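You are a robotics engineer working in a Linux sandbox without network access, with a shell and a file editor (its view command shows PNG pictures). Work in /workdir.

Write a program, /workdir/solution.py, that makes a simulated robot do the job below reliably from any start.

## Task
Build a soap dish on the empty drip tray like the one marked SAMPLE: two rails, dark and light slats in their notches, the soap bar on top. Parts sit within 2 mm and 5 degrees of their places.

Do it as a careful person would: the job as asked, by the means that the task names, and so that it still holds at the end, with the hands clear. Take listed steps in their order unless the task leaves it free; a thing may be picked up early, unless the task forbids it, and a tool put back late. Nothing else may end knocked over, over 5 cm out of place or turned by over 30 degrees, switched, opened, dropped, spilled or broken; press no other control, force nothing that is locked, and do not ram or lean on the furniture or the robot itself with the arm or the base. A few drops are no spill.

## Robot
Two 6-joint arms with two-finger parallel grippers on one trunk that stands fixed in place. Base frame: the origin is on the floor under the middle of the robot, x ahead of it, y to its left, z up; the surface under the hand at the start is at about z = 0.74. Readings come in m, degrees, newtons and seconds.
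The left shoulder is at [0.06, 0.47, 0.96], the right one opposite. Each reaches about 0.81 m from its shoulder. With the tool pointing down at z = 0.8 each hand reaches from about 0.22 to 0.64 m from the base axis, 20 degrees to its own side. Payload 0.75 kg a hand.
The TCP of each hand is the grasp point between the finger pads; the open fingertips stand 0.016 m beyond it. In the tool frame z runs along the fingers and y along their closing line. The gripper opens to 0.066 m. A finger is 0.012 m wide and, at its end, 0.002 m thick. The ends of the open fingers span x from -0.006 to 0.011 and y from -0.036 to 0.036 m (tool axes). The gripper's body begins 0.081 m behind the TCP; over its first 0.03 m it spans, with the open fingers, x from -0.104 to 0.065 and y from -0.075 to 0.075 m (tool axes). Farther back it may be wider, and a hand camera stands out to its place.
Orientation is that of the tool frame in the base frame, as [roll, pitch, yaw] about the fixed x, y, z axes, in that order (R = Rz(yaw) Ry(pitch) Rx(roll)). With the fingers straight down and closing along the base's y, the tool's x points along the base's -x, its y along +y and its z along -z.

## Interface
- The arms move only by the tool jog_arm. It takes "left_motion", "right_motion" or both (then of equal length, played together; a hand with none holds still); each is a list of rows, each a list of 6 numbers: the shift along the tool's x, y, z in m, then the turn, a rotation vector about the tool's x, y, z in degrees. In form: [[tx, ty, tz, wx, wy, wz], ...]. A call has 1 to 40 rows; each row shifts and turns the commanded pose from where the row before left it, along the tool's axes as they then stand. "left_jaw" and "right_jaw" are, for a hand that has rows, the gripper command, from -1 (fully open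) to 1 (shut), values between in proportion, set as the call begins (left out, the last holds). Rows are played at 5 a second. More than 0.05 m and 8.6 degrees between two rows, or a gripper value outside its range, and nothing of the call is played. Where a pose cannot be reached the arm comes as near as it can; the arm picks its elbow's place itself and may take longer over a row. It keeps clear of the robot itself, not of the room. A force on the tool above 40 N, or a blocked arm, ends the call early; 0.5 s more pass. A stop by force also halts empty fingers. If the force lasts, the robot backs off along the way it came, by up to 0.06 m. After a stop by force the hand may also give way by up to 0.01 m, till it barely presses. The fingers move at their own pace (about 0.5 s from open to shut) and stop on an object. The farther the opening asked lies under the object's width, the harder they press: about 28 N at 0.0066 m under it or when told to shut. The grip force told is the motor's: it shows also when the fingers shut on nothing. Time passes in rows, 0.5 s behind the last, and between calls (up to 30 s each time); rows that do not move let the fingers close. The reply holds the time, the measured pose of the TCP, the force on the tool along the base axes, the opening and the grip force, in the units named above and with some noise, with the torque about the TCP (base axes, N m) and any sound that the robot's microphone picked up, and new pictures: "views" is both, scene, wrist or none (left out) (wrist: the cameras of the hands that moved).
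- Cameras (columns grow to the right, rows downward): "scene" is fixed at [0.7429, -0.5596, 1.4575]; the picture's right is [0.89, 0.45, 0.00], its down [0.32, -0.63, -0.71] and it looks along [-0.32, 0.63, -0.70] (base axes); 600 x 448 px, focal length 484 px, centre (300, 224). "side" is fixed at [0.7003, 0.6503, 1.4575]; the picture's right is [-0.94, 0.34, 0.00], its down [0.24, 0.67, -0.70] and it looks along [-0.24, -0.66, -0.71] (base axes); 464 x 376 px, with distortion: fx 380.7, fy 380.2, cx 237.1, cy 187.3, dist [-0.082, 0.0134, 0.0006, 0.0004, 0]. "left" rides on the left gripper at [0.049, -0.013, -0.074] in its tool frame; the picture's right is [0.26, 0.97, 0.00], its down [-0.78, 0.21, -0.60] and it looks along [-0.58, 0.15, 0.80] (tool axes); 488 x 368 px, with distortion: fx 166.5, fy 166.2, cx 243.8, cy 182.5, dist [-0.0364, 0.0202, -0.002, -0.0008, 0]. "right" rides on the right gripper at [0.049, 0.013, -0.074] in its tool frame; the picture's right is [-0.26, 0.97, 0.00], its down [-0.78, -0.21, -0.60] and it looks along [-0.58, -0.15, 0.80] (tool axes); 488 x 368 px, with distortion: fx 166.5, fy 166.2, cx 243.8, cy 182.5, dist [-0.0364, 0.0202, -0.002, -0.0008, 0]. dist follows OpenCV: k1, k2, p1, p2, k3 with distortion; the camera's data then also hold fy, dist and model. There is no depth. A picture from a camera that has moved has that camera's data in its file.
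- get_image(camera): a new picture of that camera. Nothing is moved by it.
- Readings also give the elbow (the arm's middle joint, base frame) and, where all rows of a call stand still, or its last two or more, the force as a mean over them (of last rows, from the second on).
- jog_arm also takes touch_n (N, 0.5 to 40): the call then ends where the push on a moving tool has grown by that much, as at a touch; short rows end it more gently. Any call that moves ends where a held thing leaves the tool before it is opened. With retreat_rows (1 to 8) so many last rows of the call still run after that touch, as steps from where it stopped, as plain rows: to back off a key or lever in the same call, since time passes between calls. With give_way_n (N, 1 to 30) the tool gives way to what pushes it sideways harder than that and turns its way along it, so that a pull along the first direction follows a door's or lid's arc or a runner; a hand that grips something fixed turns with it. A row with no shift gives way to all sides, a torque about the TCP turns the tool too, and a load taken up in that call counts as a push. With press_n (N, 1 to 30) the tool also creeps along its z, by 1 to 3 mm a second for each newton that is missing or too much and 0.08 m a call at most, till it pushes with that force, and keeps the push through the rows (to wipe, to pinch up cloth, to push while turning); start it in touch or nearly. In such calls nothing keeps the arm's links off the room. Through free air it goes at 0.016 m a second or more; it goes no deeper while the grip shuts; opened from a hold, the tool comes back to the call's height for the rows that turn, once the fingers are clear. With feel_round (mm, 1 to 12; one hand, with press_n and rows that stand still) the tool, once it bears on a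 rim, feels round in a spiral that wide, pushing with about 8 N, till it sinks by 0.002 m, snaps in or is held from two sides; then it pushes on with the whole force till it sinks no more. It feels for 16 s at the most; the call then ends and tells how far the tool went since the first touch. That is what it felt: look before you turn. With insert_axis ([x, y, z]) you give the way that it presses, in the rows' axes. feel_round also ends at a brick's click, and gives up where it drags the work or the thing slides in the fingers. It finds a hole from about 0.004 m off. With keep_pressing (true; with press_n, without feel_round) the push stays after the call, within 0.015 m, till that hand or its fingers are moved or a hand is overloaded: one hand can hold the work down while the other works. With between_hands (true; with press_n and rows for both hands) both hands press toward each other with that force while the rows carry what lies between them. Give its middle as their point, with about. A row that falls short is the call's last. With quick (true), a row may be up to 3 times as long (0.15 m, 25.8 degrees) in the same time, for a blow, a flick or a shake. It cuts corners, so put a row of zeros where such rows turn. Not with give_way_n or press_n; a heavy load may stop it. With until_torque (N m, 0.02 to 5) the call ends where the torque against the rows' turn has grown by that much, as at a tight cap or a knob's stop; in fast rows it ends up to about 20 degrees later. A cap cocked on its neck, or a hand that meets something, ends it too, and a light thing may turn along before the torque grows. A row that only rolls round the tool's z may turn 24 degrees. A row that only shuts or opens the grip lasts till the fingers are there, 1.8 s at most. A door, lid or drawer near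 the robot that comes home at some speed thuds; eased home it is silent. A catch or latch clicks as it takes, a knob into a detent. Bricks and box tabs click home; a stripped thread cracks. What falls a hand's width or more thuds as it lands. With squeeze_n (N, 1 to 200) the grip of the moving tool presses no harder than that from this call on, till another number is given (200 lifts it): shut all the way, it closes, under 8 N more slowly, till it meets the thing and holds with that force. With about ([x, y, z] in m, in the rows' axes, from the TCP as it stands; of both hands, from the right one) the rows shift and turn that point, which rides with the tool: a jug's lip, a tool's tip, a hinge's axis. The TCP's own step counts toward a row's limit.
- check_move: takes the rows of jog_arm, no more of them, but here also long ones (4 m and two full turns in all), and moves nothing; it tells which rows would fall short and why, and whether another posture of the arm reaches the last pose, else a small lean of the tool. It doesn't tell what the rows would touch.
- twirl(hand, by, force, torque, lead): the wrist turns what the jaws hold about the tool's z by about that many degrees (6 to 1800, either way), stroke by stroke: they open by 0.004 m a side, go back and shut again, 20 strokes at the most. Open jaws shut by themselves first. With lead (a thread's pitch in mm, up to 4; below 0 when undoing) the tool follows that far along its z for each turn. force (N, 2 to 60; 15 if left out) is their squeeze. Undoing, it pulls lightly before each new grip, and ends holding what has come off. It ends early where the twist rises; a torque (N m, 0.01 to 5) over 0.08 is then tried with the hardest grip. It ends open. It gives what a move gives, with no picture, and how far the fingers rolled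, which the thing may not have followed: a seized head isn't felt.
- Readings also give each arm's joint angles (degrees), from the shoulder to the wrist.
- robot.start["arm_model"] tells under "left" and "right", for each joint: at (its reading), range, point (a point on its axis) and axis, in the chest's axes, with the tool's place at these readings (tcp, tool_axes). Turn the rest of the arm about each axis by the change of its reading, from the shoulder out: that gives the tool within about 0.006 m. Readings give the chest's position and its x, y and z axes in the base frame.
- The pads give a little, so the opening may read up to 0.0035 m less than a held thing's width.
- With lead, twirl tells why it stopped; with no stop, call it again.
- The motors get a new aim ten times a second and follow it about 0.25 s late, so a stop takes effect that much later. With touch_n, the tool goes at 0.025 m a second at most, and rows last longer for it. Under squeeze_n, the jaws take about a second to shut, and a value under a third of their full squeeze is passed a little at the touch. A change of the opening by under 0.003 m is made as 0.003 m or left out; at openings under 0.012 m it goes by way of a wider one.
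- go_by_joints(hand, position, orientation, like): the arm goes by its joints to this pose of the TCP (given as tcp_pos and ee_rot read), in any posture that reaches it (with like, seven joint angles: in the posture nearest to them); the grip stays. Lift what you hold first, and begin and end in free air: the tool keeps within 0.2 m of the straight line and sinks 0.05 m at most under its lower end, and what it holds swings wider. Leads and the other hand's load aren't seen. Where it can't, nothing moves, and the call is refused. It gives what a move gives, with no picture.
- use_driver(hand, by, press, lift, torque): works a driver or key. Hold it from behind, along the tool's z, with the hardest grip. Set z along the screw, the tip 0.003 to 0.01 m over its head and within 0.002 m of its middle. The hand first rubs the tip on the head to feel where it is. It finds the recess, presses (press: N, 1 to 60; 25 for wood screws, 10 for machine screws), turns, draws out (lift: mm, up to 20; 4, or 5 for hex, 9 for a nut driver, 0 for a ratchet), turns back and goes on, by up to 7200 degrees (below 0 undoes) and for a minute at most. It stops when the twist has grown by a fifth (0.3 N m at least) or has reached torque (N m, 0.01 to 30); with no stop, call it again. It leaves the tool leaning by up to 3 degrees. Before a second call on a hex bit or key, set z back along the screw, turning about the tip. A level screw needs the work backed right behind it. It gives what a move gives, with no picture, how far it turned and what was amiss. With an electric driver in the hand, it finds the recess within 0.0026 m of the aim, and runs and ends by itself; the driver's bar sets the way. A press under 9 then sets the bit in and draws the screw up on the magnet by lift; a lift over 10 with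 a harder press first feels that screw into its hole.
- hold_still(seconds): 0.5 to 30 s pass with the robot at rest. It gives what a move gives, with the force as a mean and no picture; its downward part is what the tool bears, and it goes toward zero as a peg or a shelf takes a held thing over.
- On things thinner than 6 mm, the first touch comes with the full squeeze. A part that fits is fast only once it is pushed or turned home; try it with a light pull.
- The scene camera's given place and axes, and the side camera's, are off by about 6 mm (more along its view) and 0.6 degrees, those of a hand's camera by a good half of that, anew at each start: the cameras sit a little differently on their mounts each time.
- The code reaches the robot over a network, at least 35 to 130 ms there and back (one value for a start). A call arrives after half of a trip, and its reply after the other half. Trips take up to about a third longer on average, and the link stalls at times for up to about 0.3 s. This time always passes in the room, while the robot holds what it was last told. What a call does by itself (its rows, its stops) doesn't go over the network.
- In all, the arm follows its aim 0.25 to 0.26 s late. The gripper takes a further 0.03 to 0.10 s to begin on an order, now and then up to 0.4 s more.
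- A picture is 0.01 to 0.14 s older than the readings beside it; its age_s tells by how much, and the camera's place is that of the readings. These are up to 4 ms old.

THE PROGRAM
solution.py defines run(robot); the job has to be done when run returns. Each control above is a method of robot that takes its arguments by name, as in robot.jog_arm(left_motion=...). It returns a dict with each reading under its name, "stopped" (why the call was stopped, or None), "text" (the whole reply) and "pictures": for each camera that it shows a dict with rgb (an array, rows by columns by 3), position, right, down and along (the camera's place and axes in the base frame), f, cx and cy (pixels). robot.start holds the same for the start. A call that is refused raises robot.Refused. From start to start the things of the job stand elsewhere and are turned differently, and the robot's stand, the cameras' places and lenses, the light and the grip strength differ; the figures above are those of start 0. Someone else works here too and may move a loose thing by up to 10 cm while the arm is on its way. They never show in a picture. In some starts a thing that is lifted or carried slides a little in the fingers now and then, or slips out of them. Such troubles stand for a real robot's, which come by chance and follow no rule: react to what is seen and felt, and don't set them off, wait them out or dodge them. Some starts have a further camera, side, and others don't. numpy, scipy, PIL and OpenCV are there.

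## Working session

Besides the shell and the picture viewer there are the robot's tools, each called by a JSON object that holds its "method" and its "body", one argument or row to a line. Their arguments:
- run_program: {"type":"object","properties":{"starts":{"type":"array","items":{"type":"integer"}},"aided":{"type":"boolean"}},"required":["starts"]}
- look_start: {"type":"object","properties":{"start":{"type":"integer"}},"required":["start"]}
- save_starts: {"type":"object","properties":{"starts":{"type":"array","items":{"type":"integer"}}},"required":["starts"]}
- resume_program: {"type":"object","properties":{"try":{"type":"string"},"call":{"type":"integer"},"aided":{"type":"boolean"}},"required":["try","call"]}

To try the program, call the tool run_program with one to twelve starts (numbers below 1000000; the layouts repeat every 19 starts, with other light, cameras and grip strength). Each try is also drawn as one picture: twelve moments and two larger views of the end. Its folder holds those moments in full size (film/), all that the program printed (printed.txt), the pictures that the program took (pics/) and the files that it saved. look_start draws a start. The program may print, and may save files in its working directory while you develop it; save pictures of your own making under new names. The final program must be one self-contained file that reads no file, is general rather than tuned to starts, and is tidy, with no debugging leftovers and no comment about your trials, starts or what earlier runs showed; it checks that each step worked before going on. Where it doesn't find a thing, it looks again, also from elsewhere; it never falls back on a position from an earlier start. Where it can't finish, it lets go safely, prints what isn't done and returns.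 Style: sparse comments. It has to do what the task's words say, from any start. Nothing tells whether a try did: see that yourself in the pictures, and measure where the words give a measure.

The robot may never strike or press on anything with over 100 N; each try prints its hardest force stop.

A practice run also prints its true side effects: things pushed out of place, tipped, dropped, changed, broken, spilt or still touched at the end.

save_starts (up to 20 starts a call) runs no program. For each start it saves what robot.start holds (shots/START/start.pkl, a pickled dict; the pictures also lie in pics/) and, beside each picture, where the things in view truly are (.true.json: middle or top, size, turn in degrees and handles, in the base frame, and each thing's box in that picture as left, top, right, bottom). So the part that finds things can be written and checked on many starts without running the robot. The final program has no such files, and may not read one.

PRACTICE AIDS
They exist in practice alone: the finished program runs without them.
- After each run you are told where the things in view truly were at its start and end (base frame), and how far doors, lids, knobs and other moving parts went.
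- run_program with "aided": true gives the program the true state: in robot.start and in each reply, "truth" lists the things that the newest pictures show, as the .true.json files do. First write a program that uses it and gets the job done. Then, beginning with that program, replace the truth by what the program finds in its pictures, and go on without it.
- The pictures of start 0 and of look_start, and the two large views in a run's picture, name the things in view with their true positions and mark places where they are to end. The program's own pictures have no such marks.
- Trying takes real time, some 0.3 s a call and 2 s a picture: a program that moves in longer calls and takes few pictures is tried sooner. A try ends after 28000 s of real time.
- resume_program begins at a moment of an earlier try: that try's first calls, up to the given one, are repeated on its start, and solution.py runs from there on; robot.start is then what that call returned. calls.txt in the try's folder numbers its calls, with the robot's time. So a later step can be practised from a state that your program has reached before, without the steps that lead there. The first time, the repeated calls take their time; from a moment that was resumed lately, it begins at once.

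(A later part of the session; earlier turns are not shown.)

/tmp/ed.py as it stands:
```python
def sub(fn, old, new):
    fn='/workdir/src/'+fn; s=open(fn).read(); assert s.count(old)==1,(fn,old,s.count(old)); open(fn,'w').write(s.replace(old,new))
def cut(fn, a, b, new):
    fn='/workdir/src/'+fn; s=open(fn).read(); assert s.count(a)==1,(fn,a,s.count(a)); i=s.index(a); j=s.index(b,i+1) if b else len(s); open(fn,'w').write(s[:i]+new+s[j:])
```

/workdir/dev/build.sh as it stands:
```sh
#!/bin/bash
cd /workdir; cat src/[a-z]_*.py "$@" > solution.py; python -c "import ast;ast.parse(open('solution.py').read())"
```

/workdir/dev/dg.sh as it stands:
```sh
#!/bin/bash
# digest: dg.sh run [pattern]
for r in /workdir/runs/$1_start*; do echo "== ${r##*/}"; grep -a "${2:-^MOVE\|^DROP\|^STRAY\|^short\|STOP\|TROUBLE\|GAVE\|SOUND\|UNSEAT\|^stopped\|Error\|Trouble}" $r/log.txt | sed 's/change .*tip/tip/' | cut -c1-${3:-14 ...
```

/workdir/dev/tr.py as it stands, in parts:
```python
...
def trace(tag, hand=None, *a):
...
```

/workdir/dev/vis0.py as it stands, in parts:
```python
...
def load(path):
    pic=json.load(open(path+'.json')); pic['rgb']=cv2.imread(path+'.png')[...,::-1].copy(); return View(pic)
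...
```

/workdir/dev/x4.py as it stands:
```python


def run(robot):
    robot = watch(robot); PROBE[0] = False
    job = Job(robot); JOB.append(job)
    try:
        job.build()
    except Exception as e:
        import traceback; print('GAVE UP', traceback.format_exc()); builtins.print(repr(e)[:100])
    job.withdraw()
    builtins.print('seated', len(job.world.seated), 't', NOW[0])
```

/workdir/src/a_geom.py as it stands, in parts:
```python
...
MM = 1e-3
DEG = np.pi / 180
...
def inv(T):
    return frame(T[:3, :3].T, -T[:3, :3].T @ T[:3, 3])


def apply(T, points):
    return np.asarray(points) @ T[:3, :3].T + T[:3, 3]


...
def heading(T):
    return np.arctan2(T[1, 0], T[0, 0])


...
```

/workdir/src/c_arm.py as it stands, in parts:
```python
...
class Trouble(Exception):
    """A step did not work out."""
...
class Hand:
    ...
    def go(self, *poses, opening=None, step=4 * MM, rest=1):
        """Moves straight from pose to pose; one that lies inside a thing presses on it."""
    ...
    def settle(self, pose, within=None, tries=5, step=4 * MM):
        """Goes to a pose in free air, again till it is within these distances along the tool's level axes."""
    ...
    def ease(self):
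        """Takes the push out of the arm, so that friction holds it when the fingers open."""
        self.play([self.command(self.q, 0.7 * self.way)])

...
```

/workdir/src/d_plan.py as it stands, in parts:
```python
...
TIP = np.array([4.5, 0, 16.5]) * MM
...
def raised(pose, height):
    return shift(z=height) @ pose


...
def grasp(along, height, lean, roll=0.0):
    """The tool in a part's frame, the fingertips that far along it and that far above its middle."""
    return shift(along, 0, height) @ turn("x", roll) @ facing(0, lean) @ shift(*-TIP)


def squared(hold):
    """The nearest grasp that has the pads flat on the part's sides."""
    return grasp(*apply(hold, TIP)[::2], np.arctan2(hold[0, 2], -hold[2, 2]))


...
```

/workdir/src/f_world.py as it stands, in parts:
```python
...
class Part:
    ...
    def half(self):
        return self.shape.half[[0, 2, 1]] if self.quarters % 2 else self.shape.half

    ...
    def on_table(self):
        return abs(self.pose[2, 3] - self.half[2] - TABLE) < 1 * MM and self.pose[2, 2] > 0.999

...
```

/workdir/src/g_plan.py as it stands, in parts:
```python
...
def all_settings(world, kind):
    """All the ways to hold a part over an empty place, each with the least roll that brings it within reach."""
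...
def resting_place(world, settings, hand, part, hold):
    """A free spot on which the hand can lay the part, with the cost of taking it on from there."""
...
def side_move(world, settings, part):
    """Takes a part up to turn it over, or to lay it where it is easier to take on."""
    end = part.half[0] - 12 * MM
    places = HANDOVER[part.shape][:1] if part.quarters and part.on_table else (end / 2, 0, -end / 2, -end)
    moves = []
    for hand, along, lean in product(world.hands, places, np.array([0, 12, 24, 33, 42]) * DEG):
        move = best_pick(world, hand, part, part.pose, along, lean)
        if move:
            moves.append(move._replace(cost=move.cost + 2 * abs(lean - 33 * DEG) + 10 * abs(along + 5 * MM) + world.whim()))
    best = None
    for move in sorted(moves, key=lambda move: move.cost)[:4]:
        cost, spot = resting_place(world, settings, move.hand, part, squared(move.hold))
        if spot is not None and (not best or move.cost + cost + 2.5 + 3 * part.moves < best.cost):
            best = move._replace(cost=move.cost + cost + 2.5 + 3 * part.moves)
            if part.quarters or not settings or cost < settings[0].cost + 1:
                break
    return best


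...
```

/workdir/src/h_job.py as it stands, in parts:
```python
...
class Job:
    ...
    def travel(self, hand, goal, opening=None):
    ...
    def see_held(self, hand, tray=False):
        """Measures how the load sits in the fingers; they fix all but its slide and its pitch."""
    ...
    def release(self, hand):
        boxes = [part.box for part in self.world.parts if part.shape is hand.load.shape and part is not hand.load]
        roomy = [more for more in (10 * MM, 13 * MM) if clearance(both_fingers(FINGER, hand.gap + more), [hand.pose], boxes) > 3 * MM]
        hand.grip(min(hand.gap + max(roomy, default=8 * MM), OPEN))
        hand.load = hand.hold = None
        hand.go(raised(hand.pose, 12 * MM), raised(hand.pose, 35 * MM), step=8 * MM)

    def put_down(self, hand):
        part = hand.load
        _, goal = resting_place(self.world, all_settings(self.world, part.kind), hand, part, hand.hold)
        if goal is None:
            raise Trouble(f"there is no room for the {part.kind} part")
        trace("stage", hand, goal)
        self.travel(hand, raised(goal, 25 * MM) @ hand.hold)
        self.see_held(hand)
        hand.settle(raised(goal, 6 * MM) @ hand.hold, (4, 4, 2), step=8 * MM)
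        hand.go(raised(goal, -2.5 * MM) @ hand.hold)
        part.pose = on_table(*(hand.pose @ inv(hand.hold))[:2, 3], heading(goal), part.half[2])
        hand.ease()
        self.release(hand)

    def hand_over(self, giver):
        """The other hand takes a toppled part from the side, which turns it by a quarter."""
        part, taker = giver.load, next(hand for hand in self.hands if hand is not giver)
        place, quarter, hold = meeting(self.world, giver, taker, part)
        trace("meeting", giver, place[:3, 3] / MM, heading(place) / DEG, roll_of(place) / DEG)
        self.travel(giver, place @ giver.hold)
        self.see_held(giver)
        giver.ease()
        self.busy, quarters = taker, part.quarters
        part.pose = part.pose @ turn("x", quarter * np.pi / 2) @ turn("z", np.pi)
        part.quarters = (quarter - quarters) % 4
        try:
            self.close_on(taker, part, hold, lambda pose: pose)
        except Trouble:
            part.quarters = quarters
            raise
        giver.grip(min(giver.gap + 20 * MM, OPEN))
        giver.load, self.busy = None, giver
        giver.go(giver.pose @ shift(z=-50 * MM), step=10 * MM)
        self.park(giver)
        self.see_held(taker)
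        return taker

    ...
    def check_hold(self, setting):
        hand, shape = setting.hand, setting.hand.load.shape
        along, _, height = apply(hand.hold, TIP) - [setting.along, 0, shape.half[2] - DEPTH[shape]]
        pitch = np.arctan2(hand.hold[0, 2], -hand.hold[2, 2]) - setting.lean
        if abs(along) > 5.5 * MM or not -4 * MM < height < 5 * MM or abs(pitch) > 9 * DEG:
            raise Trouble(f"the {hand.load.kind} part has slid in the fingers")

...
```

{"method": "run_program", "body": {
  "starts": [61,64,65,66,67,68,69,70,71,72,73,75],
  "aided": true
}}

```text
start 61: the program ran to its end; ended at 828 s after 330 calls; force stops 0; side effects: none; picture: runs/034_start61/film.png
truly, at the start (base frame, m): notched rail middle [0.534, -0.178, 0.75], turned 17.0 degrees; notched rail middle [0.49, -0.002, 0.75], turned 92.0 degrees; dark slat middle [0.355, 0.06, 0.749], turned -10.0 degrees; light slat middle [0.428, 0.159, 0.749], turned -88.0 degrees; dark slat middle [0.351, 0.228, 0.749], turned 45.0 degrees; light slat middle [0.517, 0.216, 0.749], turned 20.0 degrees; dark slat middle [0.314, -0.117, 0.749], turned 66.0 degrees; spearmint soap bar middle [0.516, 0.136, 0.752], turned 143.0 degrees; rosemary scent bottle middle [0.448, -0.355, 0.788], turned -87.0 degrees; spearmint scent bottle middle [0.538, -0.335, 0.788], turned -86.0 degrees; drip tray middle [0.588, -0.02, 0.748], turned -90.0 degrees
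truly, at the end (base frame, m): notched rail middle [0.615, -0.021, 0.758], turned 90.0 degrees; notched rail middle [0.561, -0.021, 0.758], turned 90.0 degrees; dark slat middle [0.588, -0.073, 0.767], turned 0.0 degrees; light slat middle [0.587, 0.005, 0.767], turned 0.0 degrees; dark slat middle [0.588, 0.031, 0.767], turned 0.0 degrees; light slat middle [0.587, -0.047, 0.767], turned 180.0 degrees; dark slat middle [0.587, -0.021, 0.767], turned -180.0 degrees; spearmint soap bar middle [0.587, -0.02, 0.788], turned -90.0 degrees; rosemary scent bottle middle [0.448, -0.355, 0.788], turned -87.0 degrees; spearmint scent bottle middle [0.538, -0.335, 0.788], turned -86.0 degrees; eucalyptus scent bottle middle [0.633, -0.365, 0.788], turned -96.0 degrees
seated 8 t 828.2

start 64: the program ran to its end; ended at 805 s after 300 calls; force stops 0; side effects: none; picture: runs/034_start64/film.png
truly, at the start (base frame, m): notched rail middle [0.33, -0.155, 0.75], turned 139.0 degrees; notched rail middle [0.496, -0.034, 0.75], turned -83.0 degrees; dark slat middle [0.484, 0.087, 0.749], turned 56.0 degrees; light slat middle [0.516, 0.222, 0.749], turned -93.0 degrees; dark slat middle [0.423, 0.223, 0.749], turned -179.0 degrees; light slat middle [0.368, -0.032, 0.749], turned 86.0 degrees; dark slat middle [0.323, 0.029, 0.749], turned -71.0 degrees; spearmint soap bar middle [0.62, 0.131, 0.752], turned -45.0 degrees; rosemary scent bottle middle [0.448, -0.355, 0.788], turned -87.0 degrees; spearmint scent bottle middle [0.538, -0.335, 0.788], turned -86.0 degrees; drip tray middle [0.588, -0.02, 0.748], turned -90.0 degrees; eucalyptus scent bottle middle [0.633, -0.365, 0.788], turned -96.0 degrees
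truly, at the end (base frame, m): notched rail middle [0.616, -0.019, 0.758], turned 90.0 degrees; notched rail middle [0.561, -0.019, 0.758], turned -90.0 degrees; dark slat middle [0.588, -0.071, 0.767], turned 0.0 degrees; light slat middle [0.589, 0.007, 0.767], turned 0.0 degrees; dark slat middle [0.589, 0.033, 0.767], turned 180.0 degrees; light slat middle [0.588, -0.045, 0.767], turned -1.0 degrees; dark slat middle [0.589, -0.019, 0.767], turned 180.0 degrees; spearmint soap bar middle [0.588, -0.019, 0.788], turned 90.0 degrees; rosemary scent bottle middle [0.448, -0.355, 0.788], turned -87.0 degrees; spearmint scent bottle middle [0.538, -0.335, 0.788], turned -86.0 degrees; eucalyptus scent bottle middle [0.633, -0.365, 0.788], turned -96.0 degrees
seated 8 t 805.2

start 65: the program ran to its end; ended at 825 s after 308 calls; force stops 0; side effects: none; picture: runs/034_start65/film.png
truly, at the start (base frame, m): notched rail middle [0.368, -0.207, 0.75], turned -114.0 degrees; notched rail middle [0.498, -0.228, 0.75], turned 177.0 degrees; dark slat middle [0.388, -0.07, 0.749], turned -179.0 degrees; light slat middle [0.541, 0.248, 0.749], turned -135.0 degrees; dark slat middle [0.447, 0.004, 0.749], turned 127.0 degrees; light slat middle [0.333, 0.134, 0.749], turned -2.0 degrees; dark slat middle [0.466, 0.153, 0.749], turned 102.0 degrees; spearmint soap bar middle [0.576, 0.131, 0.752], turned -155.0 degrees; rosemary scent bottle middle [0.448, -0.355, 0.788], turned -87.0 degrees; spearmint scent bottle middle [0.538, -0.335, 0.788], turned -86.0 degrees; drip tray middle [0.588, -0.02, 0.748], turned -90.0 degrees; eucalyptus scent bottle middle [0.633, -0.365, 0.788], turned -96.0 degrees
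truly, at the end (base frame, m): notched rail middle [0.615, -0.02, 0.758], turned -90.0 degrees; notched rail middle [0.561, -0.02, 0.758], turned -90.0 degrees; dark slat middle [0.588, -0.02, 0.767], turned 180.0 degrees; light slat middle [0.588, 0.006, 0.767], turned 180.0 degrees; dark slat middle [0.588, -0.072, 0.767], turned 0.0 degrees; light slat middle [0.588, -0.046, 0.767], turned -180.0 degrees; dark slat middle [0.588, 0.032, 0.767], turned 180.0 degrees; spearmint soap bar middle [0.588, -0.02, 0.788], turned 90.0 degrees; rosemary scent bottle middle [0.448, -0.355, 0.788], turned -87.0 degrees; spearmint scent bottle middle [0.538, -0.335, 0.788], turned -86.0 degrees; eucalyptus scent bottle middle [0.633, -0.365, 0.788], turned -96.0 degrees
seated 8 t 824.6

start 66: the program ran to its end; ended at 1138 s after 452 calls; force stops 0; side effects: none; picture: runs/034_start66/film.png
truly, at the start (base frame, m): notched rail middle [0.383, -0.133, 0.75], turned 18.0 degrees; notched rail middle [0.514, 0.003, 0.75], turned 93.0 degrees; dark slat middle [0.376, 0.299, 0.749], turned 141.0 degrees; light slat middle [0.512, 0.156, 0.749], turned -122.0 degrees; dark slat middle [0.377, 0.203, 0.749], turned -93.0 degrees; light slat middle [0.497, 0.264, 0.749], turned 37.0 degrees; dark slat middle [0.347, -0.007, 0.749], turned -2.0 degrees; spearmint soap bar middle [0.685, 0.319, 0.752], turned -104.0 degrees; rosemary scent bottle middle [0.498, -0.255, 0.788], turned -87.0 degrees; spearmint scent bottle middle [0.588, -0.235, 0.788], turned -86.0 degrees; drip tray middle [0.638, 0.08, 0.748], turned -90.0 degrees
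truly, at the end (base frame, m): notched rail middle [0.666, 0.08, 0.758], turned -90.0 degrees; notched rail middle [0.612, 0.08, 0.758], turned 90.0 degrees; dark slat middle [0.639, 0.132, 0.767], turned 0.0 degrees; light slat middle [0.639, 0.054, 0.767], turned -1.0 degrees; dark slat middle [0.639, 0.08, 0.767], turned 179.0 degrees; light slat middle [0.639, 0.106, 0.767], turned -1.0 degrees; dark slat middle [0.639, 0.028, 0.767], turned -1.0 degrees; spearmint soap bar middle [0.639, 0.081, 0.788], turned 90.0 degrees; rosemary scent bottle middle [0.498, -0.255, 0.788], turned -87.0 degrees; spearmint scent bottle middle [0.588, -0.235, 0.788], turned -86.0 degrees
seated 8 t 1137.6

start 67: the program ran to its end; ended at 810 s after 316 calls; force stops 0; side effects: none; picture: runs/034_start67/film.png
truly, at the start (base frame, m): notched rail middle [0.413, -0.196, 0.75], turned 12.0 degrees; notched rail middle [0.495, -0.125, 0.75], turned 19.0 degrees; dark slat middle [0.286, 0.168, 0.749], turned -140.0 degrees; light slat middle [0.535, 0.298, 0.749], turned -156.0 degrees; dark slat middle [0.434, 0.002, 0.749], turned -81.0 degrees; light slat middle [0.335, 0.045, 0.749], turned 48.0 degrees; dark slat middle [0.405, 0.144, 0.749], turned -81.0 degrees; spearmint soap bar middle [0.664, 0.319, 0.752], turned 3.0 degrees; rosemary scent bottle middle [0.448, -0.255, 0.788], turned -87.0 degrees; spearmint scent bottle middle [0.538, -0.235, 0.788], turned -86.0 degrees; drip tray middle [0.588, 0.08, 0.748], turned -90.0 degrees; eucalyptus scent bottle middle [0.633, -0.265, 0.788], turned -96.0 degrees
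truly, at the end (base frame, m): notched rail middle [0.615, 0.08, 0.758], turned -91.0 degrees; notched rail middle [0.561, 0.081, 0.758], turned -91.0 degrees; dark slat middle [0.587, 0.029, 0.767], turned -1.0 degrees; light slat middle [0.589, 0.106, 0.767], turned 179.0 degrees; dark slat middle [0.588, 0.08, 0.767], turned -1.0 degrees; light slat middle [0.587, 0.055, 0.767], turned 179.0 degrees; dark slat middle [0.589, 0.132, 0.767], turned -1.0 degrees; spearmint soap bar middle [0.587, 0.08, 0.788], turned -90.0 degrees; rosemary scent bottle middle [0.448, -0.255, 0.788], turned -87.0 degrees; spearmint scent bottle middle [0.538, -0.235, 0.788], turned -86.0 degrees; eucalyptus scent bottle middle [0.633, -0.265, 0.788], turned -96.0 degrees
seated 8 t 809.9

start 68: the program ran to its end; ended at 774 s after 298 calls; force stops 0; side effects: none; picture: runs/034_start68/film.png
truly, at the start (base frame, m): notched rail middle [0.359, -0.131, 0.75], turned -3.0 degrees; notched rail middle [0.623, -0.094, 0.75], turned 162.0 degrees; dark slat middle [0.351, 0.242, 0.749], turned -163.0 degrees; light slat middle [0.615, 0.262, 0.749], turned -6.0 degrees; dark slat middle [0.342, 0.164, 0.749], turned 92.0 degrees; light slat middle [0.464, -0.003, 0.749], turned -90.0 degrees; dark slat middle [0.516, 0.204, 0.749], turned 18.0 degrees; spearmint soap bar middle [0.725, 0.224, 0.752], turned 0.0 degrees; rosemary scent bottle middle [0.448, -0.255, 0.788], turned -87.0 degrees; spearmint scent bottle middle [0.538, -0.235, 0.788], turned -86.0 degrees; drip tray middle [0.588, 0.08, 0.748], turned -90.0 degrees; eucalyptus scent bottle middle [0.633, -0.265, 0.788], turned -96.0 degrees
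truly, at the end (base frame, m): notched rail middle [0.616, 0.081, 0.758], turned -89.0 degrees; notched rail middle [0.561, 0.08, 0.758], turned 90.0 degrees; dark slat middle [0.589, 0.029, 0.767], turned -179.0 degrees; light slat middle [0.589, 0.107, 0.767], turned 1.0 degrees; dark slat middle [0.588, 0.133, 0.767], turned 1.0 degrees; light slat middle [0.589, 0.055, 0.767], turned 0.0 degrees; dark slat middle [0.589, 0.081, 0.767], turned 0.0 degrees; spearmint soap bar middle [0.589, 0.081, 0.788], turned -90.0 degrees; rosemary scent bottle middle [0.448, -0.255, 0.788], turned -87.0 degrees; spearmint scent bottle middle [0.538, -0.235, 0.788], turned -86.0 degrees; eucalyptus scent bottle middle [0.633, -0.265, 0.788], turned -96.0 degrees
seated 8 t 774.1

start 69: the program ran to its end; ended at 863 s after 317 calls; force stops 0; side effects: none; picture: runs/034_start69/film.png
truly, at the start (base frame, m): notched rail middle [0.481, -0.279, 0.75], turned -94.0 degrees; notched rail middle [0.624, 0.114, 0.75], turned -91.0 degrees; dark slat middle [0.39, -0.18, 0.749], turned -17.0 degrees; light slat middle [0.434, -0.078, 0.749], turned -116.0 degrees; dark slat middle [0.512, 0.18, 0.749], turned -99.0 degrees; light slat middle [0.573, 0.158, 0.749], turned -73.0 degrees; dark slat middle [0.35, 0.04, 0.749], turned 63.0 degrees; spearmint soap bar middle [0.476, 0.081, 0.752], turned 12.0 degrees; rosemary scent bottle middle [0.448, -0.405, 0.788], turned -87.0 degrees; drip tray middle [0.588, -0.07, 0.748], turned -90.0 degrees; spearmint scent bottle middle [0.538, -0.385, 0.788], turned -86.0 degrees
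truly, at the end (base frame, m): notched rail middle [0.615, -0.071, 0.758], turned 90.0 degrees; notched rail middle [0.561, -0.071, 0.758], turned 90.0 degrees; dark slat middle [0.587, -0.071, 0.767], turned -180.0 degrees; light slat middle [0.587, -0.097, 0.767], turned -180.0 degrees; dark slat middle [0.587, -0.019, 0.767], turned 0.0 degrees; light slat middle [0.587, -0.045, 0.767], turned 0.0 degrees; dark slat middle [0.587, -0.123, 0.767], turned 0.0 degrees; spearmint soap bar middle [0.588, -0.071, 0.788], turned 90.0 degrees; rosemary scent bottle middle [0.448, -0.405, 0.788], turned -87.0 degrees; spearmint scent bottle middle [0.538, -0.385, 0.788], turned -86.0 degrees; eucalyptus scent bottle middle [0.633, -0.415, 0.788], turned -96.0 degrees
seated 8 t 863.1

start 70: the program ran to its end; ended at 772 s after 295 calls; force stops 0; side effects: none; picture: runs/034_start70/film.png
truly, at the start (base frame, m): notched rail middle [0.368, 0.042, 0.75], turned -87.0 degrees; notched rail middle [0.581, -0.208, 0.75], turned -56.0 degrees; dark slat middle [0.478, 0.236, 0.749], turned 148.0 degrees; light slat middle [0.469, -0.116, 0.749], turned 5.0 degrees; dark slat middle [0.42, -0.196, 0.749], turned 118.0 degrees; light slat middle [0.322, 0.151, 0.749], turned -92.0 degrees; dark slat middle [0.615, 0.205, 0.749], turned 21.0 degrees; spearmint soap bar middle [0.447, 0.112, 0.752], turned -28.0 degrees; rosemary scent bottle middle [0.448, -0.355, 0.788], turned -87.0 degrees; spearmint scent bottle middle [0.538, -0.335, 0.788], turned -86.0 degrees; drip tray middle [0.588, -0.02, 0.748], turned -90.0 degrees
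truly, at the end (base frame, m): notched rail middle [0.562, -0.019, 0.758], turned -90.0 degrees; notched rail middle [0.616, -0.019, 0.758], turned 90.0 degrees; dark slat middle [0.589, -0.071, 0.767], turned 0.0 degrees; light slat middle [0.589, -0.045, 0.767], turned 0.0 degrees; dark slat middle [0.589, -0.019, 0.767], turned 180.0 degrees; light slat middle [0.589, 0.007, 0.767], turned 180.0 degrees; dark slat middle [0.589, 0.033, 0.767], turned 0.0 degrees; spearmint soap bar middle [0.589, -0.019, 0.788], turned 90.0 degrees; rosemary scent bottle middle [0.448, -0.355, 0.788], turned -87.0 degrees; spearmint scent bottle middle [0.538, -0.335, 0.788], turned -86.0 degrees; eucalyptus scent bottle middle [0.633, -0.365, 0.788], turned -96.0 degrees
seated 8 t 772.4

start 71: the program ran to its end; ended at 799 s after 304 calls; force stops 0; side effects: none; picture: runs/034_start71/film.png
truly, at the start (base frame, m): notched rail middle [0.307, -0.133, 0.75], turned 157.0 degrees; notched rail middle [0.619, -0.195, 0.75], turned -138.0 degrees; dark slat middle [0.464, 0.061, 0.749], turned 97.0 degrees; light slat middle [0.293, 0.056, 0.749], turned -84.0 degrees; dark slat middle [0.399, 0.196, 0.749], turned 96.0 degrees; light slat middle [0.504, 0.104, 0.749], turned 79.0 degrees; dark slat middle [0.474, -0.083, 0.749], turned 120.0 degrees; spearmint soap bar middle [0.628, 0.152, 0.752], turned 11.0 degrees; rosemary scent bottle middle [0.448, -0.355, 0.788], turned -87.0 degrees; spearmint scent bottle middle [0.538, -0.335, 0.788], turned -86.0 degrees; drip tray middle [0.588, -0.02, 0.748], turned -90.0 degrees; eucalyptus scent bottle middle [0.633, -0.365, 0.788], turned -96.0 degrees
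truly, at the end (base frame, m): notched rail middle [0.561, -0.018, 0.758], turned 90.0 degrees; notched rail middle [0.615, -0.019, 0.758], turned -90.0 degrees; dark slat middle [0.588, -0.07, 0.767], turned 0.0 degrees; light slat middle [0.588, -0.044, 0.767], turned 180.0 degrees; dark slat middle [0.588, 0.033, 0.767], turned 0.0 degrees; light slat middle [0.588, 0.008, 0.767], turned -180.0 degrees; dark slat middle [0.588, -0.018, 0.767], turned 0.0 degrees; spearmint soap bar middle [0.588, -0.018, 0.788], turned 90.0 degrees; rosemary scent bottle middle [0.448, -0.355, 0.788], turned -87.0 degrees; spearmint scent bottle middle [0.538, -0.335, 0.788], turned -86.0 degrees; eucalyptus scent bottle middle [0.633, -0.365, 0.788], turned -96.0 degrees
seated 8 t 799.5

start 72: the program ran to its end; ended at 896 s after 328 calls; force stops 0; side effects: none; picture: runs/034_start72/film.png
truly, at the start (base frame, m): notched rail middle [0.418, 0.028, 0.75], turned -103.0 degrees; notched rail middle [0.344, -0.197, 0.75], turned -150.0 degrees; dark slat middle [0.464, -0.187, 0.749], turned 85.0 degrees; light slat middle [0.308, 0.042, 0.749], turned -122.0 degrees; dark slat middle [0.339, 0.177, 0.749], turned -87.0 degrees; light slat middle [0.436, -0.101, 0.749], turned -172.0 degrees; dark slat middle [0.438, 0.216, 0.749], turned 12.0 degrees; spearmint soap bar middle [0.521, 0.11, 0.752], turned -135.0 degrees; drip tray middle [0.588, -0.07, 0.748], turned -90.0 degrees; rosemary scent bottle middle [0.448, -0.405, 0.788], turned -87.0 degrees; spearmint scent bottle middle [0.538, -0.385, 0.788], turned -86.0 degrees
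truly, at the end (base frame, m): notched rail middle [0.561, -0.071, 0.758], turned -90.0 degrees; notched rail middle [0.615, -0.07, 0.758], turned 90.0 degrees; dark slat middle [0.587, -0.122, 0.767], turned -180.0 degrees; light slat middle [0.588, -0.045, 0.767], turned -180.0 degrees; dark slat middle [0.587, -0.07, 0.767], turned -180.0 degrees; light slat middle [0.587, -0.096, 0.767], turned -180.0 degrees; dark slat middle [0.588, -0.018, 0.767], turned 0.0 degrees; spearmint soap bar middle [0.588, -0.07, 0.788], turned -90.0 degrees; rosemary scent bottle middle [0.448, -0.405, 0.788], turned -87.0 degrees; spearmint scent bottle middle [0.538, -0.385, 0.788], turned -86.0 degrees; eucalyptus scent bottle middle [0.633, -0.415, 0.788], turned -96.0 degrees
seated 8 t 895.8

start 73: the program ran to its end; ended at 203 s after 66 calls; force stops 0; side effects: none; picture: runs/034_start73/film.png
truly, at the start (base frame, m): notched rail middle [0.455, -0.264, 0.75], turned 128.0 degrees; notched rail middle [0.627, -0.22, 0.75], turned -165.0 degrees; dark slat middle [0.396, -0.155, 0.749], turned -44.0 degrees; light slat middle [0.478, 0.093, 0.749], turned 108.0 degrees; dark slat middle [0.383, 0.048, 0.749], turned 136.0 degrees; light slat middle [0.495, -0.078, 0.749], turned -93.0 degrees; dark slat middle [0.578, 0.14, 0.749], turned 175.0 degrees; spearmint soap bar middle [0.435, -0.063, 0.752], turned -91.0 degrees; rosemary scent bottle middle [0.448, -0.405, 0.788], turned -87.0 degrees; spearmint scent bottle middle [0.538, -0.385, 0.788], turned -86.0 degrees; drip tray middle [0.588, -0.07, 0.748], turned -90.0 degrees; eucalyptus scent bottle middle [0.633, -0.415, 0.788], turned -96.0 degrees
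truly, at the end (base frame, m): notched rail middle [0.455, -0.264, 0.75], turned 128.0 degrees; notched rail middle [0.63, -0.216, 0.75], turned -166.0 degrees; dark slat middle [0.396, -0.155, 0.749], turned -44.0 degrees; light slat middle [0.478, 0.093, 0.749], turned 108.0 degrees; dark slat middle [0.383, 0.048, 0.749], turned 136.0 degrees; light slat middle [0.495, -0.078, 0.749], turned -93.0 degrees; dark slat middle [0.578, 0.14, 0.749], turned 175.0 degrees; spearmint soap bar middle [0.435, -0.063, 0.752], turned -91.0 degrees; rosemary scent bottle middle [0.448, -0.405, 0.788], turned -87.0 degrees; spearmint scent bottle middle [0.538, -0.385, 0.788], turned -86.0 degrees; eucalyptus scent bottle middle [0.633, -0.415, 0.788], turned -96.0 degrees
Trouble('there is no room for the rail part')
seated 0 t 203.1

start 75: the program ran to its end; ended at 776 s after 293 calls; force stops 0; side effects: none; picture: runs/034_start75/film.png
truly, at the start (base frame, m): notched rail middle [0.594, -0.166, 0.75], turned 150.0 degrees; notched rail middle [0.338, -0.168, 0.75], turned -24.0 degrees; dark slat middle [0.501, 0.276, 0.749], turned 135.0 degrees; light slat middle [0.564, -0.104, 0.749], turned -6.0 degrees; dark slat middle [0.448, 0.12, 0.749], turned 2.0 degrees; light slat middle [0.431, -0.103, 0.749], turned -16.0 degrees; dark slat middle [0.429, 0.033, 0.749], turned 93.0 degrees; spearmint soap bar middle [0.459, 0.181, 0.752], turned 164.0 degrees; rosemary scent bottle middle [0.448, -0.305, 0.788], turned -87.0 degrees; spearmint scent bottle middle [0.538, -0.285, 0.788], turned -86.0 degrees; drip tray middle [0.588, 0.03, 0.748], turned -90.0 degrees; eucalyptus scent bottle middle [0.633, -0.315, 0.788], turned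 -96.0 degrees
truly, at the end (base frame, m): notched rail middle [0.562, 0.03, 0.758], turned -90.0 degrees; notched rail middle [0.616, 0.029, 0.758], turned 90.0 degrees; dark slat middle [0.59, 0.03, 0.767], turned -180.0 degrees; light slat middle [0.589, 0.004, 0.767], turned 0.0 degrees; dark slat middle [0.59, 0.082, 0.767], turned 0.0 degrees; light slat middle [0.59, 0.055, 0.767], turned 0.0 degrees; dark slat middle [0.589, -0.022, 0.767], turned 0.0 degrees; spearmint soap bar middle [0.589, 0.03, 0.788], turned 90.0 degrees; rosemary scent bottle middle [0.448, -0.305, 0.788], turned -87.0 degrees; spearmint scent bottle middle [0.538, -0.285, 0.788], turned -86.0 degrees; eucalyptus scent bottle middle [0.633, -0.315, 0.788], turned -96.0 degrees
seated 8 t 775.5
```

```bash
cd /workdir; dev/dg.sh 034 "STOP\|TROUBLE\|SOUND\|UNSEAT\|STRAY" 130 | uniq -c | cut -c5-; grep -av "^  tray\|^  File\|^    " runs/034_start73/log.txt | cut -c1-260 | head -30;  grep -a -A1 "^WORLD" runs/034_start73/log.txt | tail -1
```

```text
  1 == 034_start61
  1 == 034_start64
  1 == 034_start65
  1   STOP 76 stopped in row 6 (right hand): the held thing left the tool; the commanded pose is now the measured one
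  1 TROUBLE the right arm was stopped in row 6 (right hand): the held thing left the tool; the commanded pose is now the measured one
  1 TROUBLE the light part is not where it was seen
  1 == 034_start66
  1 UNSEATED rail
  1 UNSEATED light
  1 UNSEATED dark
  1 == 034_start67
  1 == 034_start68
  1 TROUBLE the dark part is not where it was seen
  1 == 034_start69
  1 == 034_start70
  1 == 034_start71
  1 == 034_start72
  1   STOP 75 stopped in row 5 (right hand): the held thing left the tool; the commanded pose is now the measured one
  1 TROUBLE the right arm was stopped in row 5 (right hand): the held thing left the tool; the commanded pose is now the measured one
  1 UNSEATED dark
  1   STOP 284 stopped in row 12 (left hand): the held thing left the tool; the commanded pose is now the measured one
  1 TROUBLE the left arm was stopped in row 12 (left hand): the held thing left the tool; the commanded pose is now the measured one
  1 == 034_start73
  1 TROUBLE the rail part has slid in the fingers
  8 TROUBLE there is no room for the rail part
  1   STOP 61 stopped in row 3 (right hand): the force on the tool changed by as much as was asked; the commanded pose now lies on the
  1 == 034_start75
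  1 TROUBLE the dark part is not where it was seen
WORLD t 0 tray [591.2 -78.4] 90.2 sample ('0.35', array([178. ,  73.4])) [None, None, None, None, None] bottles [[-139.0, -330.0], [-49.0, -303.0], [47.0, -336.0]]
mount left 0.9827586206896551 0.066 [ 49.9 -13.7 -73.5]
SAMPLE agree 0.81 [-1.3 -2.7 -1.1 -0.1  0.1  0.6] v004
mount right 0.9743589743589743 0.066 [ 48.5  14.2 -71.9]
WORLD t 148 tray [591.2 -78.4] 90.2 sample ('0.35', array([180.5,  71.8])) [-0.71, 0.03, -0.83, 0.17, -0.67] bottles [[-139.0, -330.0], [-49.0, -303.0], [47.0, -336.0]]
MOVE 40 t148 rail [  38 -150] r c0.0 a-11 l38 p0 SEAT [-27   0] r-10.0
  held rail agree 0.79 change [ 1.1  0.3  1.6 -0.  -0.3  0.2] tip [-13.7  -1.5  40.7] lean 37.3 v016 TRUE [  39. -150.    2.] -165.0 tilt 0 d [-0.6  0.3  1.5] -0.6
  held rail agree 0.75 change [ 0.3 -0.3 -0.   0.  -0.1  0.1] tip [-12.4  -1.   16.5] lean 37.4 v017 TRUE [  39. -150.    2.] -165.0 tilt 0 d [-1.1 -0.7 -0.1] -0.7
  down miss [-0.3 -0.1 -0.6] F [-8.1 -5.4  5.8] gap 26.0
  shut miss [0.6 1.4 0.2] F [-6.4 -3.9  4.5] gap 9.1
  held rail agree 0.91 change [-0.9  1.3 -7.2  0.2 11.4  0.3] tip [-10.9   0.    9. ] lean 49.5 v018 TRUE [  38. -148.   23.] -165.0 tilt 11 d [-2.   0.   0.2] -0.4
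TROUBLE the rail part has slid in the fingers
TROUBLE there is no room for the rail part
TROUBLE there is no room for the rail part
TROUBLE there is no room for the rail part
TROUBLE there is no room for the rail part
TROUBLE there is no room for the rail part
TROUBLE there is no room for the rail part
TROUBLE there is no room for the rail part
TROUBLE there is no room for the rail part
GAVE UP Traceback (most recent call last):
<run_path>.Trouble: there is no room for the rail part

  STOP 61 stopped in row 3 (right hand): the force on the tool changed by as much as was asked; the commanded pose now lies on the row's line, as far along as the tool got
short right stopped in row 3 (right hand): the force on the tool changed by as much as was asked; the commanded pose now lies on the row's line, as far along as the tool got
    dark 1.13 [ -9 211] 174 | light 0.96 [-110  163] 108 | soap 1.07 [-152    5] 88 | dark 1.07 [-204  116] 135 | rail 0.83 [  38 -150] 14 | light 0.79 [-95 -11] 86 | dark 1.19 [-194  -88] 135 | rail 1.06 [-135 -196] 128
```

```bash
cd /workdir; grep -a "^MOVE\|UNSEAT\|^  step\|^  seat" runs/034_start66/log.txt | sed 's/ F \[.*//; s/ v[0-9]* TRUE/ TRUE/; s/ d \[.*//' | awk '/^  step/ {sub("  step ",""); printf "%s", $0; s=1; next} {if (s) print ""; s=0; print}' | cut -c1-330
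```

```text
MOVE 39 t148 rail [-121  -78] l c0.0 a-11 l38 p0 SEAT [-27   0] r10.0
[-0.5  4.6  6.4][-0.4 -0.8  2.6][ 1.2  0.2 -1.2][ 1.1  0.3 -1.1]
  seat rail agree 0.97 [ 0.3 -0.1  0.2  0.  -0.  -0.2] TRUE [-27.   0.  10.] 90.0 tilt 0
MOVE 66 t215 rail [-258 -213] r c12.1 a0 l33 p0 STAGE
MOVE 82 t254 rail [-253 -202] l c9.6 a-36 l38 p-5 SEAT [27  0] r20.5
[-0.   2.9  6.2][-0.4 -0.1  3.5][0.4 1.8 2.4][-1.2  1.2  2.6][-0.5  0.5  2.4][-0.5  0.6  2.5]
  seat rail agree 0.37 [ 0.1 -1.1  0.3  0.3 -0.   0.1] TRUE [25. -1. 13.] -90.0 tilt 20
  seat rail agree 0.96 [ 0.3 -1.8  3.3 21.6  0.1  0.2] TRUE [25. -1. 13.] -90.0 tilt 20
UNSEATED rail
MOVE 112 t333 rail [25  0] l c17.1 a-36 l38 p-24 SEAT [27  0] r20.5
[0.3 3.5 6. ][-1.  -0.2  5.6][-0.3  0.6  3.4][-1.7  0.7  2.9][-1.5  1.   2.6][-1.5  1.   2.6]
  seat rail agree 0.96 [-0.3 -0.1  0.2 -0.  -0.1  0. ] TRUE [26.  0. 10.] -90.0 tilt 0
MOVE 142 t401 dark [-260  123] l c0.0 a2 l38 p0 SEAT [0 0] r-10.0
[0.1 3.1 5.1][-0.5  0.   1.4][-0.5  0.   0.2]
  seat dark agree 0.90 [ 0.2 -0.1  0.   0.2  0.3  0.1] TRUE [-1.  0. 19.] -180.0 tilt 0
MOVE 167 t460 light [-137  184] l c0.0 a2 l38 p0 SEAT [ 0 26] r-10.0
[-0.2  2.4  3.1][ 0.   0.3 -0.3][ 0.5  1.  -0.7]
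  seat light agree 0.91 [-0.2 -0.3 -0.1  0.1  0.2  0. ] TRUE [-1. 25. 19.] 0.0 tilt 0
MOVE 192 t517 light [-123   76] l c1.8 a2 l42 p0 SEAT [  0 -26] r-10.0
[0.5 4.3 7.6][-1.1 -1.   1.9][ 1.4  0.4 -0.1][ 1.9  0.9 -0.7]
  seat light agree 0.91 [ 0.1 -0.5 -0.   0.   0.1 -0.1] TRUE [  0. -27.  19.] 0.0 tilt 0
MOVE 225 t596 dark [-260  220] l c0.0 a2 l38 p0 SEAT [ 0 52] r-10.0
[-0.7  2.2  3.6][-0.8 -0.7 -0.6][ 0.1 -0.4 -1.2]
  seat dark agree 0.95 [-0.1  0.3 -0.  -0.1  0.3 -0. ] TRUE [ 0. 52. 19.] 0.0 tilt 0
MOVE 251 t661 dark [-290  -87] r c9.0 a16 l24 p0 STAGE
MOVE 269 t705 dark [-284  -74] l c6.0 a-5 l42 p0 SEAT [  0 -52] r-16.0
[-0.6  2.2  5.1][-2.1  0.2  2.4][1.1 1.9 1.7][1.2 2.1 1.6]
  seat light agree 0.35 [-0.4 -0.5  0.7  0.2 -0.2 -0.3]  TRUE [ -1. -27.  22.] -3.0 tilt 5
UNSEATED light
  seat dark agree 0.45 [-0.1  0.7 -0.6 -0.2 -0.1 -0.2] TRUE [ -1. -52.  21.] -1.0 tilt 30
  seat dark agree 0.81 [  0.2  -0.4   1.4 -20.9  -0.7  -0.1] TRUE [ -1. -52.  21.] -1.0 tilt 30
UNSEATED dark
MOVE 297 t781 light [  0 -28] l c9.8 a0 l33 p10 STAGE
MOVE 320 t836 dark [  0 -52] l c14.2 a-32 l42 p5 STAGE
MOVE 341 t887 light [-123  -12] l c1.6 a2 l38 p0 SEAT [  0 -26] r-10.0
[-0.3  3.2  7.4][-0.2  0.8  4.4][1.7 1.4 3.7][-0.5  0.3  2.1][0.7 0.5 0.8][1.9 1.3 0.6]
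  seat light agree 0.91 [ 0.3 -0.5  0.2  0.1 -0.  -0.1] TRUE [  1. -27.  19.] 0.0 tilt 0
MOVE 372 t969 dark [-125  -77] l c6.0 a-5 l42 p0 SEAT [  0 -52] r-16.0
[0.1 3.3 4.8][0.1 1.9 2.9][1.9 2.7 2.7][-1.9  1.2  2.1][-0.   1.1  1.8][0.3 1.7 1.9]
  seat dark agree 0.88 [ 0.4 -0.6  0.1  0.4 -0.3 -0.1] TRUE [  0. -52.  19.] 0.0 tilt 0
MOVE 401 t1036 soap [ 50 242] l c9.5 a0 l12 p15 STAGE
MOVE 418 t1071 soap [-121  180] l c2.0 a-12 l38 p0 SEAT [0 0] r12.1
[-1.4 -0.9  0.4][0.  0.2 1.2]
  seat soap agree 0.80 [-0.3  0.6 -0.  -0.   0.   0.4] TRUE [ 0.  1. 40.] 90.0 tilt 0
```

```bash
cd /workdir; cat > /tmp/e5.py <<'EOF'
exec(open('/tmp/ed.py').read())
sub('d_plan.py', '''def squared(hold):
    """The nearest grasp that has the pads flat on the part's sides."""
    return grasp(*apply(hold, TIP)[::2], np.arctan2(hold[0, 2], -hold[2, 2]))
''', '''def lean_of(hold):
    return np.arctan2(hold[0, 2], -hold[2, 2])


def squared(hold, most=np.pi):
    """The nearest grasp that has the pads flat on the part's sides and leans by so much at most."""
    return grasp(*apply(hold, TIP)[::2], np.clip(lean_of(hold), -most, most))
''')
sub('h_job.py', "pitch = np.arctan2(hand.hold[0, 2], -hand.hold[2, 2]) - setting.lean", "pitch = lean_of(hand.hold) - setting.lean")
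cut('h_job.py', '    def put_down(', '    def hand_over(', '''    def put_down(self, hand):
        """A part that hangs askew in the fingers meets the table with one end, which turns it level."""
        part, settings = hand.load, all_settings(self.world, hand.load.kind)
        for most in np.array([42, 34, 20]) * DEG:
            _, goal = resting_place(self.world, settings, hand, part, squared(hand.hold, most))
            if goal is not None:
                break
        else:
            raise Trouble(f"there is no room for the {part.kind} part")
        trace("stage", hand, goal)
        askew = 1.5 * part.half[0] * max(lean_of(hand.hold) - most, 0)
        self.travel(hand, raised(goal, 25 * MM + askew) @ squared(hand.hold, most))
        self.see_held(hand)
        hold = squared(hand.hold, most)
        hand.settle(raised(goal, 6 * MM + askew) @ hold, (4, 4, 2), step=8 * MM)
        hand.go(raised(goal, -2.5 * MM) @ hold)
        part.pose = on_table(*(hand.pose @ inv(hold))[:2, 3], heading(goal), part.half[2])
        hand.ease()
        self.release(hand)

''')
sub('g_plan.py', "part, squared(move.hold))", "part, squared(move.hold))")
EOF
python /tmp/e5.py; (python dev/pt.py 11 2 > /tmp/p1.txt &  python dev/pt.py 12 2 > /tmp/p2.txt; wait); grep -h TROUBLE /tmp/p1.txt /tmp/p2.txt | cut -c1-250; cat /tmp/p1.txt /tmp/p2.txt | wc -l; cut -c1-100 /tmp/p1.txt | head -19
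```

```text
6 1s r TROUBLE no rail part can be reached [([-29.0, -268.0], 173)]
38
0 3s r r>0/24 r d l l d d s
1 4s r rr16 d l l d d>0/33 d s
2 4s r rr17 d lp19 l>0/0p19 l d d>0/33 d sr15
3 3s r r d l lp24 d d s
4 6s r r d l l>0/33 l d d s>0/33 s
5 6s r r>0/0 rr16 d l l d d s>0/33 s
6 1s r TROUBLE no rail part can be reached [([-29.0, -268.0], 173)]
7 2s r rr16 d l l d d s
8 3s r rr17 d l l>0/33 l d d s
9 4s r r>0/33 rr22 d l l d d>16/24 dr17 s>0/12p15 sr15
10 3s r>0/33 r r>-26/33 r d l l d d s
11 3s r>0/33 r r>-52/33 r d l l d d s
12 3s r r>-26/33 r d l l>0/33 l d dr16 s>0/33 s
13 5s r r d l l d d>16/33 d s>0/33 s
14 6s r r>0/12 rr19 d l l d d>0/33 d s
15 4s r r d l l d dr17 s>14/33p15 s
16 2s r r d l l>0/33 l d d s
17 3s r r>26/33 r d l l d d>0/33 d s
18 3s r r>0/33 r d l l>0/33 l d d s
```

```bash
cd /workdir; dev/build.sh dev/tr.py dev/x4.py
```

```text
(no output)
```

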